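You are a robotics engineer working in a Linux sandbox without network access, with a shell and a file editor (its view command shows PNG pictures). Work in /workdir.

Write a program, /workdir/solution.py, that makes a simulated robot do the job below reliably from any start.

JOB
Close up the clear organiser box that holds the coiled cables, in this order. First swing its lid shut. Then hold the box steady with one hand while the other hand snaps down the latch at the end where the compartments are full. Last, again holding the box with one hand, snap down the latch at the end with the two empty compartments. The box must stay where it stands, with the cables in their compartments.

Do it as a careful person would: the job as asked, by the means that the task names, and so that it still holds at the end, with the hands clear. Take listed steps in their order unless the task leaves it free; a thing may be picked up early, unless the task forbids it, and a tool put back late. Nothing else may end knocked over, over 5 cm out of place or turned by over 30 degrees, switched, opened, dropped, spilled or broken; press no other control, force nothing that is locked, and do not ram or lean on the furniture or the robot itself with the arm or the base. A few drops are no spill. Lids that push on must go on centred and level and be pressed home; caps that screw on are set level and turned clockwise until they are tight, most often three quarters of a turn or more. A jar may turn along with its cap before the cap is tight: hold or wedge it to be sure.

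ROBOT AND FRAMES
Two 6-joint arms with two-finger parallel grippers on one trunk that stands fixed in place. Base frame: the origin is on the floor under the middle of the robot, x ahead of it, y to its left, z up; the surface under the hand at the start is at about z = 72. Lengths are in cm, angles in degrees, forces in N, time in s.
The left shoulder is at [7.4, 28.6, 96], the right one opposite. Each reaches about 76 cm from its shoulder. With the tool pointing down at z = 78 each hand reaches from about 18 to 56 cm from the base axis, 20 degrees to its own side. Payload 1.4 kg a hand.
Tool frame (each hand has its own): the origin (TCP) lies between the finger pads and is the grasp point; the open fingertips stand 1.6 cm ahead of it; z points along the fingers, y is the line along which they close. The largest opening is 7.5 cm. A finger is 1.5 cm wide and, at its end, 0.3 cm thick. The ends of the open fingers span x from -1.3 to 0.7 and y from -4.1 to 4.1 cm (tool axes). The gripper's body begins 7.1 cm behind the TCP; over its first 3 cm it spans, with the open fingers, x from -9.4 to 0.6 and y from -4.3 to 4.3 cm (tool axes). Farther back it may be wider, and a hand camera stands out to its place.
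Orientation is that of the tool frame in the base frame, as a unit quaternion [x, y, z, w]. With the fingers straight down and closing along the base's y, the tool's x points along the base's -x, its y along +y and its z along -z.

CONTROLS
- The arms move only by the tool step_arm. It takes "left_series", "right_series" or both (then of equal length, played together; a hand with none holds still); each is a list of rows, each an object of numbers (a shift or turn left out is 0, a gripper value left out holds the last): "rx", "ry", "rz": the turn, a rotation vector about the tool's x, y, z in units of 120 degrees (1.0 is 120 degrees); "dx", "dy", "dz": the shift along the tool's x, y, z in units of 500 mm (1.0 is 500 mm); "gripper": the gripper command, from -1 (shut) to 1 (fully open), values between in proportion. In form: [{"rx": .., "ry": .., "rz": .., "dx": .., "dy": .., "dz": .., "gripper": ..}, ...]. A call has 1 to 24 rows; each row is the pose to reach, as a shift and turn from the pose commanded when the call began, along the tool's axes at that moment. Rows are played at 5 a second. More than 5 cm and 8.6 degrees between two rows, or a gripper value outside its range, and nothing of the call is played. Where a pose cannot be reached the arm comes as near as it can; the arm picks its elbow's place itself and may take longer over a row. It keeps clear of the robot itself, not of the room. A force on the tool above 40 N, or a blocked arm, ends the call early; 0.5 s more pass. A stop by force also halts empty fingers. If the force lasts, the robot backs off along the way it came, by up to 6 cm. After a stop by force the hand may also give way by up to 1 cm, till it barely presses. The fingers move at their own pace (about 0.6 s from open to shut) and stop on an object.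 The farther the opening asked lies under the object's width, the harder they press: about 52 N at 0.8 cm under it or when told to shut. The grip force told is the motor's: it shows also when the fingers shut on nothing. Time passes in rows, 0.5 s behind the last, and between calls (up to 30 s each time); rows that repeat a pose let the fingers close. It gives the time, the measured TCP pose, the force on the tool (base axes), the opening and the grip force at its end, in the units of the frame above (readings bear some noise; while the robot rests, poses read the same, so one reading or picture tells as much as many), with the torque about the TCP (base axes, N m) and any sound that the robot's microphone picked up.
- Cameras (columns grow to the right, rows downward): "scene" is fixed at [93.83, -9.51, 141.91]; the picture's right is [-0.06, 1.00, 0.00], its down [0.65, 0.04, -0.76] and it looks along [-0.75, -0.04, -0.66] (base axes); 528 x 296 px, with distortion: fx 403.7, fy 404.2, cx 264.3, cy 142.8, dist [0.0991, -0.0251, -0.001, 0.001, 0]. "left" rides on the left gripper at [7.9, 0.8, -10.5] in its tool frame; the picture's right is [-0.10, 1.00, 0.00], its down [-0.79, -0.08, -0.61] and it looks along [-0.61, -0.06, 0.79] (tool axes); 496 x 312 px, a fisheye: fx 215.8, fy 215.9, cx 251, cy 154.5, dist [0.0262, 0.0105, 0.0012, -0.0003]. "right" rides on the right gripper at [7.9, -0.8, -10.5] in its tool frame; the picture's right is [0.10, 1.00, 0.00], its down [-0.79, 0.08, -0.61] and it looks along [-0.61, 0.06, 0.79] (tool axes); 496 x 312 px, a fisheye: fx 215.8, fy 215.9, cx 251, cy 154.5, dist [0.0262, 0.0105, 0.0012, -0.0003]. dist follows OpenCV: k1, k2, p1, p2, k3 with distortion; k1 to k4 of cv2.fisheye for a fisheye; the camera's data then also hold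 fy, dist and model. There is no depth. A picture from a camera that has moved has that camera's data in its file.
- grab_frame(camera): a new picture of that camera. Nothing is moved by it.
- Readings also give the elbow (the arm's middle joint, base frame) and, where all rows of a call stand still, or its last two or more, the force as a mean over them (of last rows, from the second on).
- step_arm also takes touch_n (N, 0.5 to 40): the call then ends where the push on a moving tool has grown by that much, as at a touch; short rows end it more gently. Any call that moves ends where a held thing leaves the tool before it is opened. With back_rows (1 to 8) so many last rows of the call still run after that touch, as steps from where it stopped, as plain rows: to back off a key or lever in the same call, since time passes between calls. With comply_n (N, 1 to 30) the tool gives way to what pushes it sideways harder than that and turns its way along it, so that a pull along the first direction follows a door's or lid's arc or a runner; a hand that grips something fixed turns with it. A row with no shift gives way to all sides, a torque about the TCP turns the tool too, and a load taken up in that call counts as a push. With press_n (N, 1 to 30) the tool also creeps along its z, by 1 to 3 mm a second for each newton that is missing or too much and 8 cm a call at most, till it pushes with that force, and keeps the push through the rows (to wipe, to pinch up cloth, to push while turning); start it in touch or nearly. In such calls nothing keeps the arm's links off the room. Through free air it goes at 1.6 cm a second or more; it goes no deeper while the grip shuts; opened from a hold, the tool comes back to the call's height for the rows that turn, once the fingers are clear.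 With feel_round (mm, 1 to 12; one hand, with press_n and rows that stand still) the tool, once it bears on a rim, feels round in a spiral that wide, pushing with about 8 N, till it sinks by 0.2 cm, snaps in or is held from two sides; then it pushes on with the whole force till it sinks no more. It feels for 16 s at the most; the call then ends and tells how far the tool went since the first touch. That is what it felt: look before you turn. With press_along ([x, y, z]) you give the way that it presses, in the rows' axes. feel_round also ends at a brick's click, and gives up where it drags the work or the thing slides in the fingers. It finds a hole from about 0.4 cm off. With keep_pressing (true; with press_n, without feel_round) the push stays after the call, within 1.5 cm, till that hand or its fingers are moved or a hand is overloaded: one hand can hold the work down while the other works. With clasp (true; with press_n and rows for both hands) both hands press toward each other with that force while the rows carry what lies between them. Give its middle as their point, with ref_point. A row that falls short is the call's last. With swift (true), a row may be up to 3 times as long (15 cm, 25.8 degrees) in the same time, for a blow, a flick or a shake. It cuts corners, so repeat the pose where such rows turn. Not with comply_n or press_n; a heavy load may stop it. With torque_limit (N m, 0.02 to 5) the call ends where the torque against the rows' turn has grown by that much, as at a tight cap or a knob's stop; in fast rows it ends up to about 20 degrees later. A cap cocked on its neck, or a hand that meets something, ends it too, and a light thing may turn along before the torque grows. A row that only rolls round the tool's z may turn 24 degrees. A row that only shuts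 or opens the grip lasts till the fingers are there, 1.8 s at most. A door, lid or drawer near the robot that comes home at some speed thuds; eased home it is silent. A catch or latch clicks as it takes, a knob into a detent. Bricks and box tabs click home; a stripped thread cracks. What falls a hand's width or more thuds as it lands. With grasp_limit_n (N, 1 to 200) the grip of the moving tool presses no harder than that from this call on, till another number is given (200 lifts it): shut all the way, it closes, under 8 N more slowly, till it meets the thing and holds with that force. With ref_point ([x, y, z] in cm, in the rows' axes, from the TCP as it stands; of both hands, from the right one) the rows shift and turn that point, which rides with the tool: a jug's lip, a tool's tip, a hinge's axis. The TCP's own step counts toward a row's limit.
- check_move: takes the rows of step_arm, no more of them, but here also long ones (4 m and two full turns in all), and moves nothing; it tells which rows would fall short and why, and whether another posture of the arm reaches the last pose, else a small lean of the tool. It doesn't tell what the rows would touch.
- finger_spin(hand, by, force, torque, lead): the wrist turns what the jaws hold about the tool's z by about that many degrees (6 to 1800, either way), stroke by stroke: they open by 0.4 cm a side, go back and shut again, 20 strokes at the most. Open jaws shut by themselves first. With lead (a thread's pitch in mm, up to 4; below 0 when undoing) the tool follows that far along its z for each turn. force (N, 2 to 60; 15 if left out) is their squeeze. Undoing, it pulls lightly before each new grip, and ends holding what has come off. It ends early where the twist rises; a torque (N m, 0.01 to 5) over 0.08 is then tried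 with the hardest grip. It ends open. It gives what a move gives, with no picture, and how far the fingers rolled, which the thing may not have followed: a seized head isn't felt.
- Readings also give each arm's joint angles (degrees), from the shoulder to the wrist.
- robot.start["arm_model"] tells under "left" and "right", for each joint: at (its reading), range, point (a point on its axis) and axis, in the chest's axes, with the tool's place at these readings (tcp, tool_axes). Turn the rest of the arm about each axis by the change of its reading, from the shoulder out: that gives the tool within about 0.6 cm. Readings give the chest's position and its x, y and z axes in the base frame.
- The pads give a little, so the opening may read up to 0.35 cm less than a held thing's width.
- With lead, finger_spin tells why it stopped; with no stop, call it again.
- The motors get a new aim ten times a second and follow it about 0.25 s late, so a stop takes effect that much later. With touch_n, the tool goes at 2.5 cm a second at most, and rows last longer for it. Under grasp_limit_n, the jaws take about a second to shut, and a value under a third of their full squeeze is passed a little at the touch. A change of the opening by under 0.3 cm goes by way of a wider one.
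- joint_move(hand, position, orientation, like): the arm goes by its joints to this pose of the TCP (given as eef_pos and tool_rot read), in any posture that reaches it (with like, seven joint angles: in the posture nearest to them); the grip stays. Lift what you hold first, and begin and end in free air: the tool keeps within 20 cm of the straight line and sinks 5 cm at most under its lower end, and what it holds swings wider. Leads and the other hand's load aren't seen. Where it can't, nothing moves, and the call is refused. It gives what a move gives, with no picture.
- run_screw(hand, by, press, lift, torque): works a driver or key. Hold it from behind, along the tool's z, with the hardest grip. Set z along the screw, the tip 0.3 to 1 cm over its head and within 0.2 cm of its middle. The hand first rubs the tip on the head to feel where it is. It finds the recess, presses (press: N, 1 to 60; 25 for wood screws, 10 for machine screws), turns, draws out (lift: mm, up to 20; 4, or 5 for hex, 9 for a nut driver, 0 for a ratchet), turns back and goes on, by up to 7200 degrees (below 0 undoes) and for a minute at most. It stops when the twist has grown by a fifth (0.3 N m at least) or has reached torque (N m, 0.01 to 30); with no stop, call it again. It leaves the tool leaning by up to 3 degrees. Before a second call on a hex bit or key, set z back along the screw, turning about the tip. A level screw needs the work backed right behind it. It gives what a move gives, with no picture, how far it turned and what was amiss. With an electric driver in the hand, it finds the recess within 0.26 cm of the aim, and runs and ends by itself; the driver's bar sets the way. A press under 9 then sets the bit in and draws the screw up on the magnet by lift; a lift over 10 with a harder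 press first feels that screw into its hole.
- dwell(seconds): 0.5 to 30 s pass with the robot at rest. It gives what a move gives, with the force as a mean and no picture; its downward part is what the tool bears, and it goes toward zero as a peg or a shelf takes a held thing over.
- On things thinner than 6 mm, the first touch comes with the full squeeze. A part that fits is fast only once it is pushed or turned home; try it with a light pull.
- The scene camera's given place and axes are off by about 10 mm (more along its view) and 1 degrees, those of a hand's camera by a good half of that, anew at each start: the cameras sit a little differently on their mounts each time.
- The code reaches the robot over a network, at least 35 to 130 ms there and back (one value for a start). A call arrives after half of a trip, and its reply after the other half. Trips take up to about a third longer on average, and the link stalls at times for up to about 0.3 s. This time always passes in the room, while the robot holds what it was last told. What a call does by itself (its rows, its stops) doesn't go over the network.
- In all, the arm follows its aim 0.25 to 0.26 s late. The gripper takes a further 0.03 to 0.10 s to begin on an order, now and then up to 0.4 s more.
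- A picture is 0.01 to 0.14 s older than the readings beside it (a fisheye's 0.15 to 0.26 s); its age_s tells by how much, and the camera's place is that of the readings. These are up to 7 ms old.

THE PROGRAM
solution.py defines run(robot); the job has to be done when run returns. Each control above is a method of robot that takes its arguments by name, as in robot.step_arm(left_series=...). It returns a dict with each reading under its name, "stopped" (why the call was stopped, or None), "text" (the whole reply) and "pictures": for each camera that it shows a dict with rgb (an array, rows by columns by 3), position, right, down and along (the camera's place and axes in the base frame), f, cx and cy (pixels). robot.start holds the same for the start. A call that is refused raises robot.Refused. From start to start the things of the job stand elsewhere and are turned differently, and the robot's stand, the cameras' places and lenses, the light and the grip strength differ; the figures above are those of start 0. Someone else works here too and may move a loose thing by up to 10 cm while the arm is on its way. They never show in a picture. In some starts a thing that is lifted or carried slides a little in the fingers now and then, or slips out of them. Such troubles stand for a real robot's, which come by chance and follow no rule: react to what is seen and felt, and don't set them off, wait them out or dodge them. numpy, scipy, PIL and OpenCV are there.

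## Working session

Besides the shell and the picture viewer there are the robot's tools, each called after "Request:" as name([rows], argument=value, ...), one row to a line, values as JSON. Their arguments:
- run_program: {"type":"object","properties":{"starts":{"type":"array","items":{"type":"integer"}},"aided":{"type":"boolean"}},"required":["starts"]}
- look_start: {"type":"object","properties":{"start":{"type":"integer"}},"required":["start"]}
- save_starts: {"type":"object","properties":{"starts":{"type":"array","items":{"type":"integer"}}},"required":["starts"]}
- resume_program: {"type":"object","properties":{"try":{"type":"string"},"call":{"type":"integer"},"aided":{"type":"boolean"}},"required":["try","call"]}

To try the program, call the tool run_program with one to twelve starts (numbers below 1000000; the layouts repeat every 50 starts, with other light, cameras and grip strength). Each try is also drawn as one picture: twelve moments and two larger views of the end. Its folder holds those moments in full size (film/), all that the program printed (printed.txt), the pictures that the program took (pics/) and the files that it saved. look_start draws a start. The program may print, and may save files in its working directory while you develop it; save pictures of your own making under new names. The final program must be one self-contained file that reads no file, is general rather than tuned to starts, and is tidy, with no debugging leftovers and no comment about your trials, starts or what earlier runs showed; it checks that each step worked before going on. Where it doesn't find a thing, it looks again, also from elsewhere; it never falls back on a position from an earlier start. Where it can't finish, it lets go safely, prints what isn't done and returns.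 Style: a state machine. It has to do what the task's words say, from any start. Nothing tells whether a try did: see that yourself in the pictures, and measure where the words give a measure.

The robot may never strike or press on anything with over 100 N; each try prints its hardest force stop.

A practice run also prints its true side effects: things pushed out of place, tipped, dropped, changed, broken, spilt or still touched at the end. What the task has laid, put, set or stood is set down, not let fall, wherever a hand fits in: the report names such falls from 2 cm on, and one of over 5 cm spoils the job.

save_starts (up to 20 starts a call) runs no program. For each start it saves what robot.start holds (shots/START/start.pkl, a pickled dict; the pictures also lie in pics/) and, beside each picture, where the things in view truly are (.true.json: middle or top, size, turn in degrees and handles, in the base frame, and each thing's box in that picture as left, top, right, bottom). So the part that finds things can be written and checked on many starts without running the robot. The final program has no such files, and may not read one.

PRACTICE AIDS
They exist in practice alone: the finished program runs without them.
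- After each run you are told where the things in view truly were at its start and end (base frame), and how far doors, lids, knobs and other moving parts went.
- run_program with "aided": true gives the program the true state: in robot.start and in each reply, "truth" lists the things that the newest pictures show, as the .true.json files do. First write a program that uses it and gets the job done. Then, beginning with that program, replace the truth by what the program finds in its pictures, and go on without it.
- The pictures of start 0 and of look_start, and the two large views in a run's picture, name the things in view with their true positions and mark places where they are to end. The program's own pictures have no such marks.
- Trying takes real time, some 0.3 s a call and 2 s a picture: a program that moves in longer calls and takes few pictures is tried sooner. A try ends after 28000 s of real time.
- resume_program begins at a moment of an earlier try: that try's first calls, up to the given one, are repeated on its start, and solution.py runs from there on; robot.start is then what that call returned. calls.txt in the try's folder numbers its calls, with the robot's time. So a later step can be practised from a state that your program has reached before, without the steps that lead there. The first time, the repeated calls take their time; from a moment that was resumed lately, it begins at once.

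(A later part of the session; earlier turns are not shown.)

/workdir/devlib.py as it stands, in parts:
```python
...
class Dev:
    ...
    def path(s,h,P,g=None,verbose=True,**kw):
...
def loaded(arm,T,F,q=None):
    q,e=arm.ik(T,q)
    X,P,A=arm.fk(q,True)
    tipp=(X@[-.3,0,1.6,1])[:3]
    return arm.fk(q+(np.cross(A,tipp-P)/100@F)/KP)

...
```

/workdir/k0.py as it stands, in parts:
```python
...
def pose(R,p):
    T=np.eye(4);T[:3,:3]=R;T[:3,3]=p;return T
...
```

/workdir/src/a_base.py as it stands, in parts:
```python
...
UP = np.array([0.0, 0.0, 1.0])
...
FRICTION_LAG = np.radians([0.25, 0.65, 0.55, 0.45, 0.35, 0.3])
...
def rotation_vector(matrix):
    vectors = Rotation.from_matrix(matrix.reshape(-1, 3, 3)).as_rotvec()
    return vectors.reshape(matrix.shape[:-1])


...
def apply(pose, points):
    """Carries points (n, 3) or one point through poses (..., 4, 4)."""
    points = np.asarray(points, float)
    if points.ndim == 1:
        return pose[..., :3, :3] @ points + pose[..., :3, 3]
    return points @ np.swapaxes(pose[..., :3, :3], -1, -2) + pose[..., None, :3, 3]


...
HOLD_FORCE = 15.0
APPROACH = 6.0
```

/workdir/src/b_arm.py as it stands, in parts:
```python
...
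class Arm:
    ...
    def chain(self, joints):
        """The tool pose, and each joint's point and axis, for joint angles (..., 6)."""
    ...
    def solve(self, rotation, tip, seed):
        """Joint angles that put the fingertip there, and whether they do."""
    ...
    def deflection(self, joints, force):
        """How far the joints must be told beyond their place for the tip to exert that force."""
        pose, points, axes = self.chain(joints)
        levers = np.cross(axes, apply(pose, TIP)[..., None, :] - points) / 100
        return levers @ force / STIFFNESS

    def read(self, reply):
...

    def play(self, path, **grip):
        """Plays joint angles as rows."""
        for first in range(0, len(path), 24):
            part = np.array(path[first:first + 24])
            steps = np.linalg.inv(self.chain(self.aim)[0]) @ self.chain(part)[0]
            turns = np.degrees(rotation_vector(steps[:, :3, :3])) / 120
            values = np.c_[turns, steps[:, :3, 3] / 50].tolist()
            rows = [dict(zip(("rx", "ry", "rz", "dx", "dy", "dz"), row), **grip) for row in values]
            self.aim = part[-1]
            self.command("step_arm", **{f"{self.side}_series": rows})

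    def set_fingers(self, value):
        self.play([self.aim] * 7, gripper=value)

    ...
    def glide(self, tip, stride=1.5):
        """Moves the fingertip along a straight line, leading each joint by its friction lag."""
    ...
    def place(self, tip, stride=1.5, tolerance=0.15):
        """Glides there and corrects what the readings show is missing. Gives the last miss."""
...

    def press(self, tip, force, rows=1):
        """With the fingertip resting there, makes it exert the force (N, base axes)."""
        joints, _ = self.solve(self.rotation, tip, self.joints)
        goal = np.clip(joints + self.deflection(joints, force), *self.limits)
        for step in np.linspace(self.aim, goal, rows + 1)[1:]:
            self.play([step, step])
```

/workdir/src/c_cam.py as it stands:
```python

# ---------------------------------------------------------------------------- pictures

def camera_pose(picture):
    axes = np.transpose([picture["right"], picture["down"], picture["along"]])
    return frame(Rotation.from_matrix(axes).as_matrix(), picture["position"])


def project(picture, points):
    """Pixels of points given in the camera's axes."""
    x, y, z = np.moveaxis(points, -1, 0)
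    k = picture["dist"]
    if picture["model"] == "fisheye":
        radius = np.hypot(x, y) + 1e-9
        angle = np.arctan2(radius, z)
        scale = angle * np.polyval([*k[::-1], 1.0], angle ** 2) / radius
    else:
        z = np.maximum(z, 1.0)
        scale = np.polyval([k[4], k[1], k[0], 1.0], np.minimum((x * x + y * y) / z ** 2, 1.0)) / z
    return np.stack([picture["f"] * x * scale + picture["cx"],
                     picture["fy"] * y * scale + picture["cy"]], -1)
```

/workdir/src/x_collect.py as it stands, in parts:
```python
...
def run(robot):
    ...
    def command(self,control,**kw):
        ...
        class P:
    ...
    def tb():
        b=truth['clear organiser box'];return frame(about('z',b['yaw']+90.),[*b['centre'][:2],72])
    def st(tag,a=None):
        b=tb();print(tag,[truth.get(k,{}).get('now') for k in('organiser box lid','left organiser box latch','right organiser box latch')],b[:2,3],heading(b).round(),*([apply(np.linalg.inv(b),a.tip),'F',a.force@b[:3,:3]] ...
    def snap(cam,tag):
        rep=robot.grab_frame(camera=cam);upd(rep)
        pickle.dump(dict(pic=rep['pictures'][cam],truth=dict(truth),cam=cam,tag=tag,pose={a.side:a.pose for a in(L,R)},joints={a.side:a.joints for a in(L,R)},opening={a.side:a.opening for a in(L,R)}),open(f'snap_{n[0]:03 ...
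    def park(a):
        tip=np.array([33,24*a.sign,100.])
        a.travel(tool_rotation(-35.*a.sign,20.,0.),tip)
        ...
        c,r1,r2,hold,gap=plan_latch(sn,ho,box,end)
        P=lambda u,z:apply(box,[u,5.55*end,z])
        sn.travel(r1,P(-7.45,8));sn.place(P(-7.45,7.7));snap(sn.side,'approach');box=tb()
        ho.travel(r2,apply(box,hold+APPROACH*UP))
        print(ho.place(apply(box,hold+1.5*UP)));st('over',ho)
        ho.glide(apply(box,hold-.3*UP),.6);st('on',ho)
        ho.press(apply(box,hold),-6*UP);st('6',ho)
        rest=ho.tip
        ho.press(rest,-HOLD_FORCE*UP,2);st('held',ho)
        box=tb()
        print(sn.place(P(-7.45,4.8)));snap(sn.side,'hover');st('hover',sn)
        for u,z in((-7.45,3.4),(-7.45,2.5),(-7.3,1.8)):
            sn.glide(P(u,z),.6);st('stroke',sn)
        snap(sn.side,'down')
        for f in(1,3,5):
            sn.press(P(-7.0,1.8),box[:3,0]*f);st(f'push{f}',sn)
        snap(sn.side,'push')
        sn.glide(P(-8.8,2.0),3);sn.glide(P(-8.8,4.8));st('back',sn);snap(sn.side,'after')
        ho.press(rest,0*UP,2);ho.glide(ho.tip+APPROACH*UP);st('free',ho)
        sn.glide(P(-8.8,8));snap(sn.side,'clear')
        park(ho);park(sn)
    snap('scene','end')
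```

View /workdir/v/a.png

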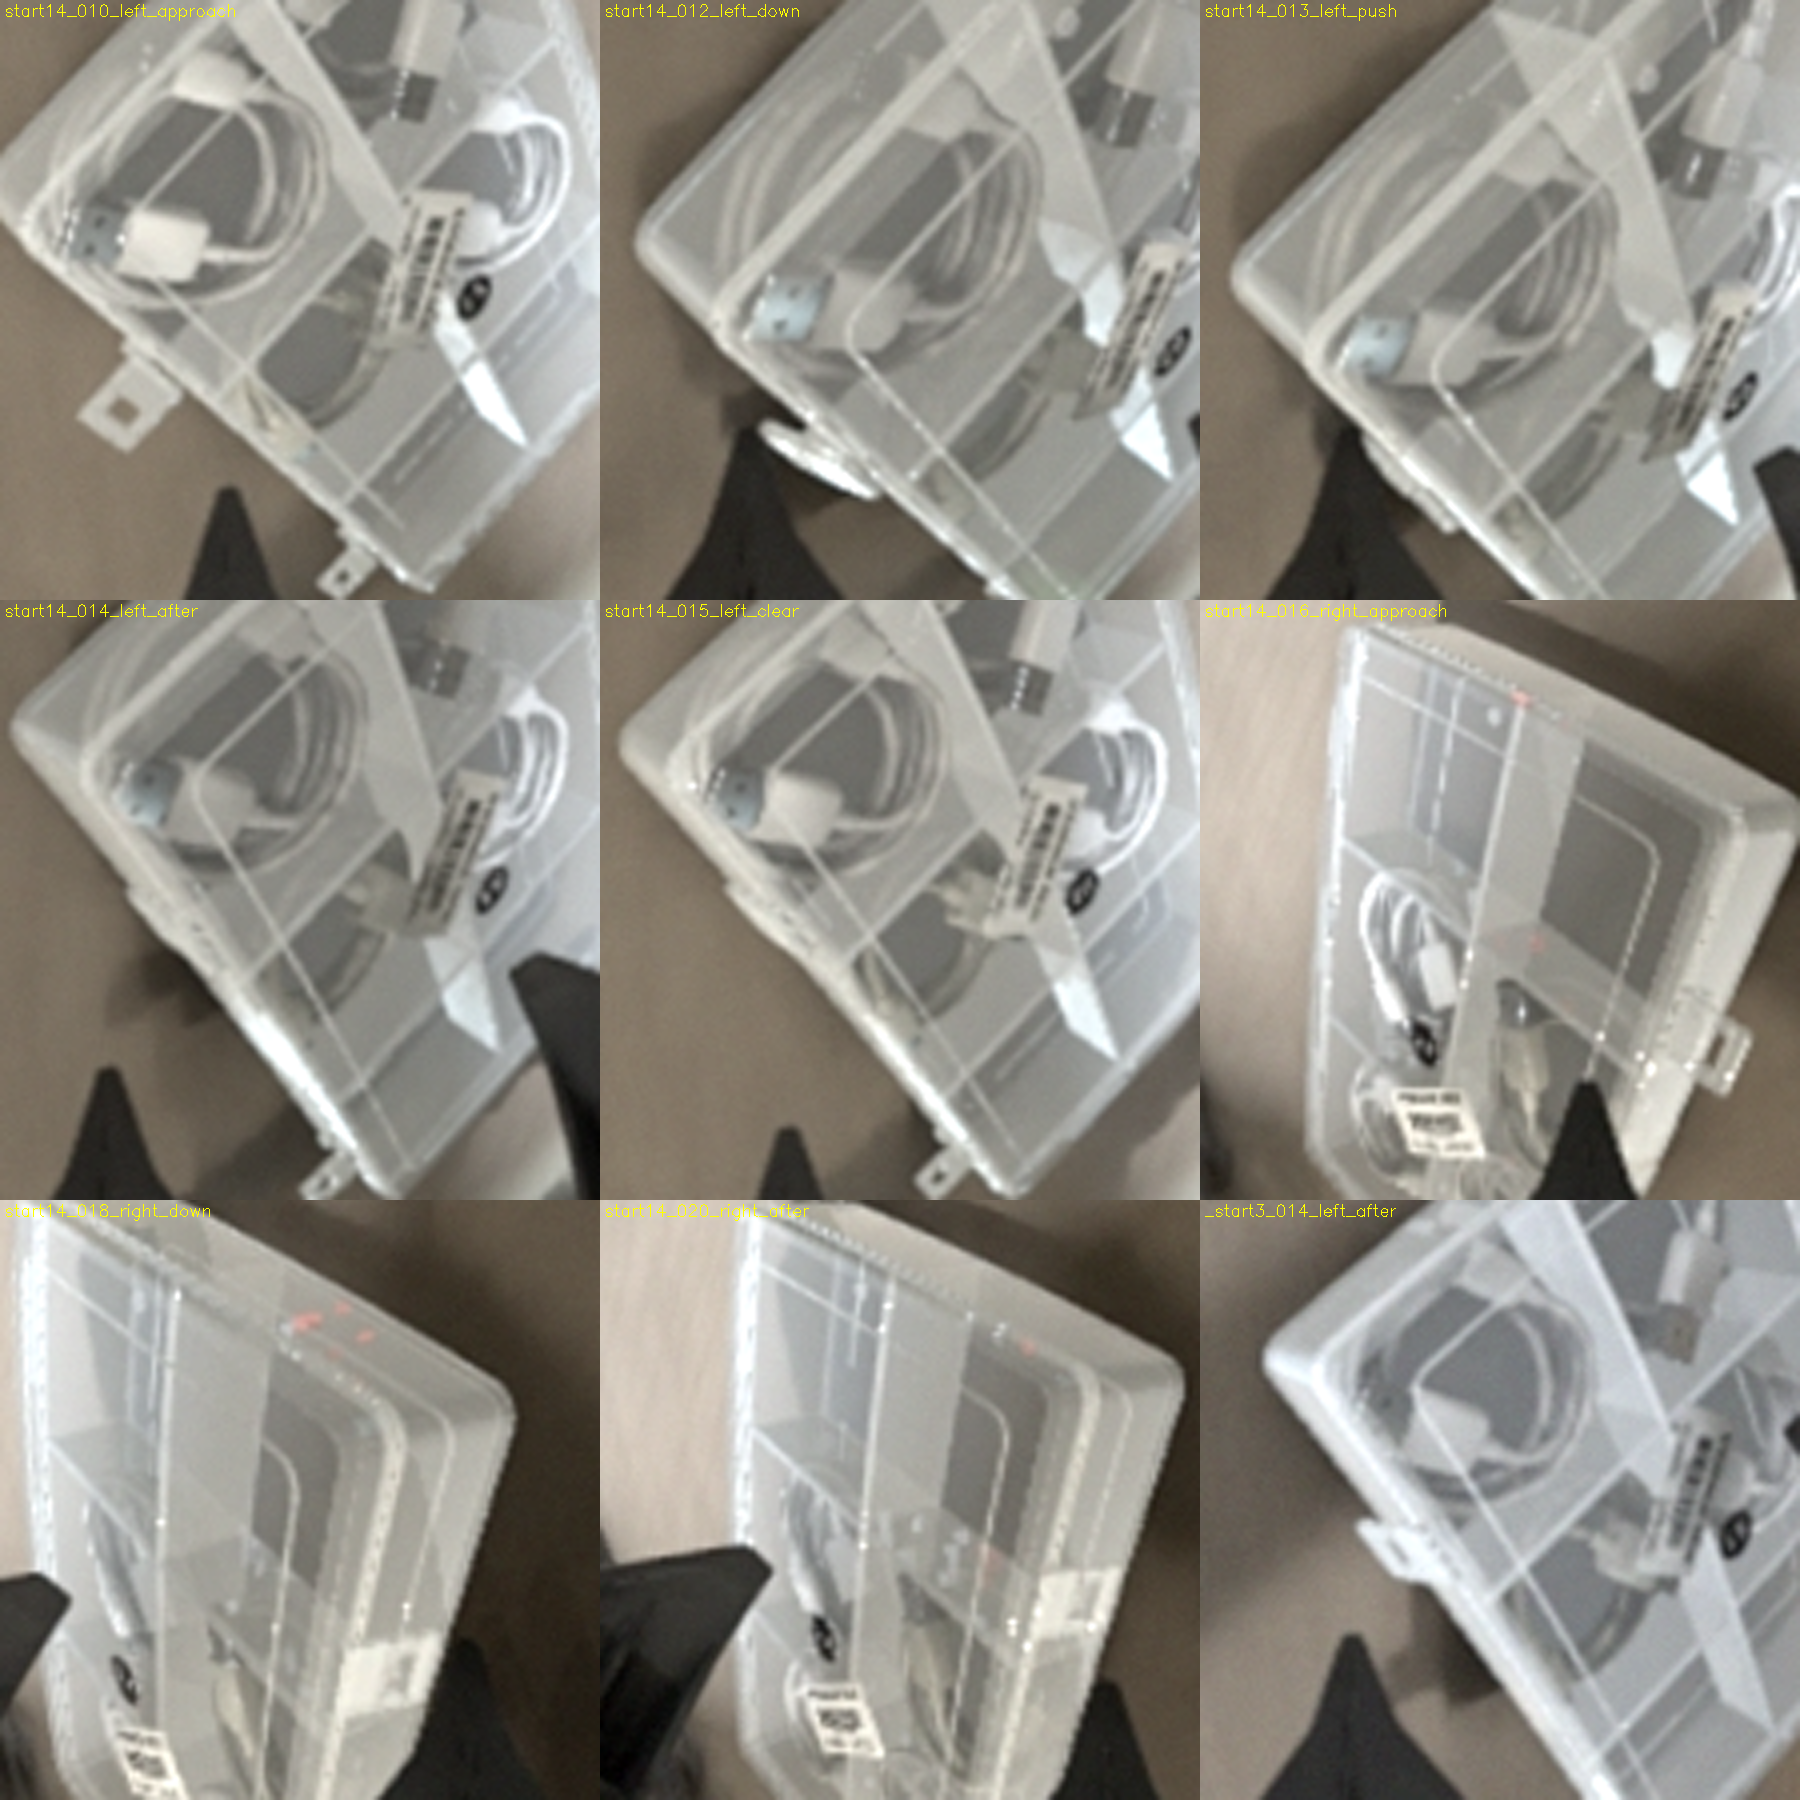

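```bash
cd /workdir/src; python3 - <<'E'
s=open('b_arm.py').read()
old=s[s.index("    def play(self, path"):s.index("    def set_fingers")]
new='''    def rows(self, path, **grip):
        """The rows that take the arm through these joint angles."""
        steps = np.linalg.inv(self.chain(self.aim)[0]) @ self.chain(np.array(path))[0]
        turns = np.degrees(rotation_vector(steps[:, :3, :3])) / 120
        values = np.c_[turns, steps[:, :3, 3] / 50].tolist()
        self.aim = path[-1]
        names = ("rx", "ry", "rz", "dx", "dy", "dz")
        return {f"{self.side}_series": [dict(zip(names, row), **grip) for row in values]}

    def play(self, path, **grip):
        for first in range(0, len(path), 24):
            self.command("step_arm", **self.rows(path[first:first + 24], **grip))

'''
s=s.replace(old,new)
old=s[s.index("    def press(self"):]
new='''    def loaded(self, tip, force):
        """The joint angles to command for the fingertip to exert a force (N) at that place."""
        joints, _ = self.solve(self.rotation, tip, self.joints)
        return np.clip(joints + self.deflection(joints, force), *self.limits)

    def press(self, tip, force):
        """Changes the push at that place to the given force, a little with each call."""
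        goal = self.loaded(tip, force)
        calls = int(np.abs(goal - self.aim).max() / np.radians(3.0)) + 1
        for step in np.linspace(self.aim, goal, calls + 1)[1:]:
            self.play([step, step])

    def exerted(self):
        """The fingertip's force as the joints' deflection shows it."""
        per_newton = np.transpose([self.deflection(self.joints, axis) for axis in np.eye(3)])
        return np.linalg.lstsq(per_newton / FRICTION_LAG[:, None],
                               (self.aim - self.joints) / FRICTION_LAG, rcond=None)[0]

'''
s=s.replace(old,new)
open('b_arm.py','w').write(s)
s=open('x_collect.py').read()
old=s[s.index("        ho.press(rest,-HOLD_FORCE"):s.index("        park(ho);park(sn)")]
new='''        ho.press(rest,-HOLD_FORCE*UP);st('held',ho)
        box=tb()
        print(sn.place(P(-7.45,4.8)));snap(sn.side,'hover');st('hover',sn)
        c0=sn.clicks
        for u,z in((-7.5,3.2),(-7.5,2.2),(-7.45,1.2)):
            sn.glide(P(u,z),.6);st('stroke',sn)
        snap(sn.side,'down')
        line=(ho.tip-sn.tip)@box[:3,:3];ang=np.clip(np.arctan2(line[1],line[0]),-.35,.35)
        d=box[:3,:3]@[np.cos(ang),np.sin(ang),0]
        at=P(-7.1,1.2)
        for f in np.arange(1.5,16,1.5):
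            g1=sn.loaded(at,d*f);g2=ho.loaded(rest,-HOLD_FORCE*UP-d*max(0,f-3.))
            sn.command('step_arm',**sn.rows([g1,g1]),**ho.rows([g2,g2]));st(f'push{f}',sn);print('      ex',sn.exerted()@box[:3,:3],ho.exerted()@box[:3,:3],ho.tip-rest)
            if truth[sn.side+' organiser box latch']['now']<5:break
        snap(sn.side,'push')
        g1=sn.loaded(at,0*d);g2=ho.loaded(rest,-HOLD_FORCE*UP)
        sn.command('step_arm',**sn.rows(list(np.linspace(sn.aim,g1,4)[1:])),**ho.rows(list(np.linspace(ho.aim,g2,4)[1:])))
        sn.glide(P(-8.8,1.5),3);sn.glide(P(-8.8,5.5));st('back',sn);snap(sn.side,'after')
        ho.press(rest,0*UP);ho.glide(ho.tip+APPROACH*UP);st('free',ho);park(ho)
        cam=apply(np.linalg.inv(box),(sn.pose@sn.mount)[:3,3]);print('camera',cam)
        sn.glide(sn.tip+box[:3,0]*(-6.5-cam[0])+UP);snap(sn.side,'check')
'''
s=s.replace(old,new).replace("park(ho);park(sn)","park(sn)")
open('x_collect.py','w').write(s)
E
cat a_base.py c_cam.py b_arm.py e_plan.py x_collect.py > ../solution.py
```

```text
(no output)
```

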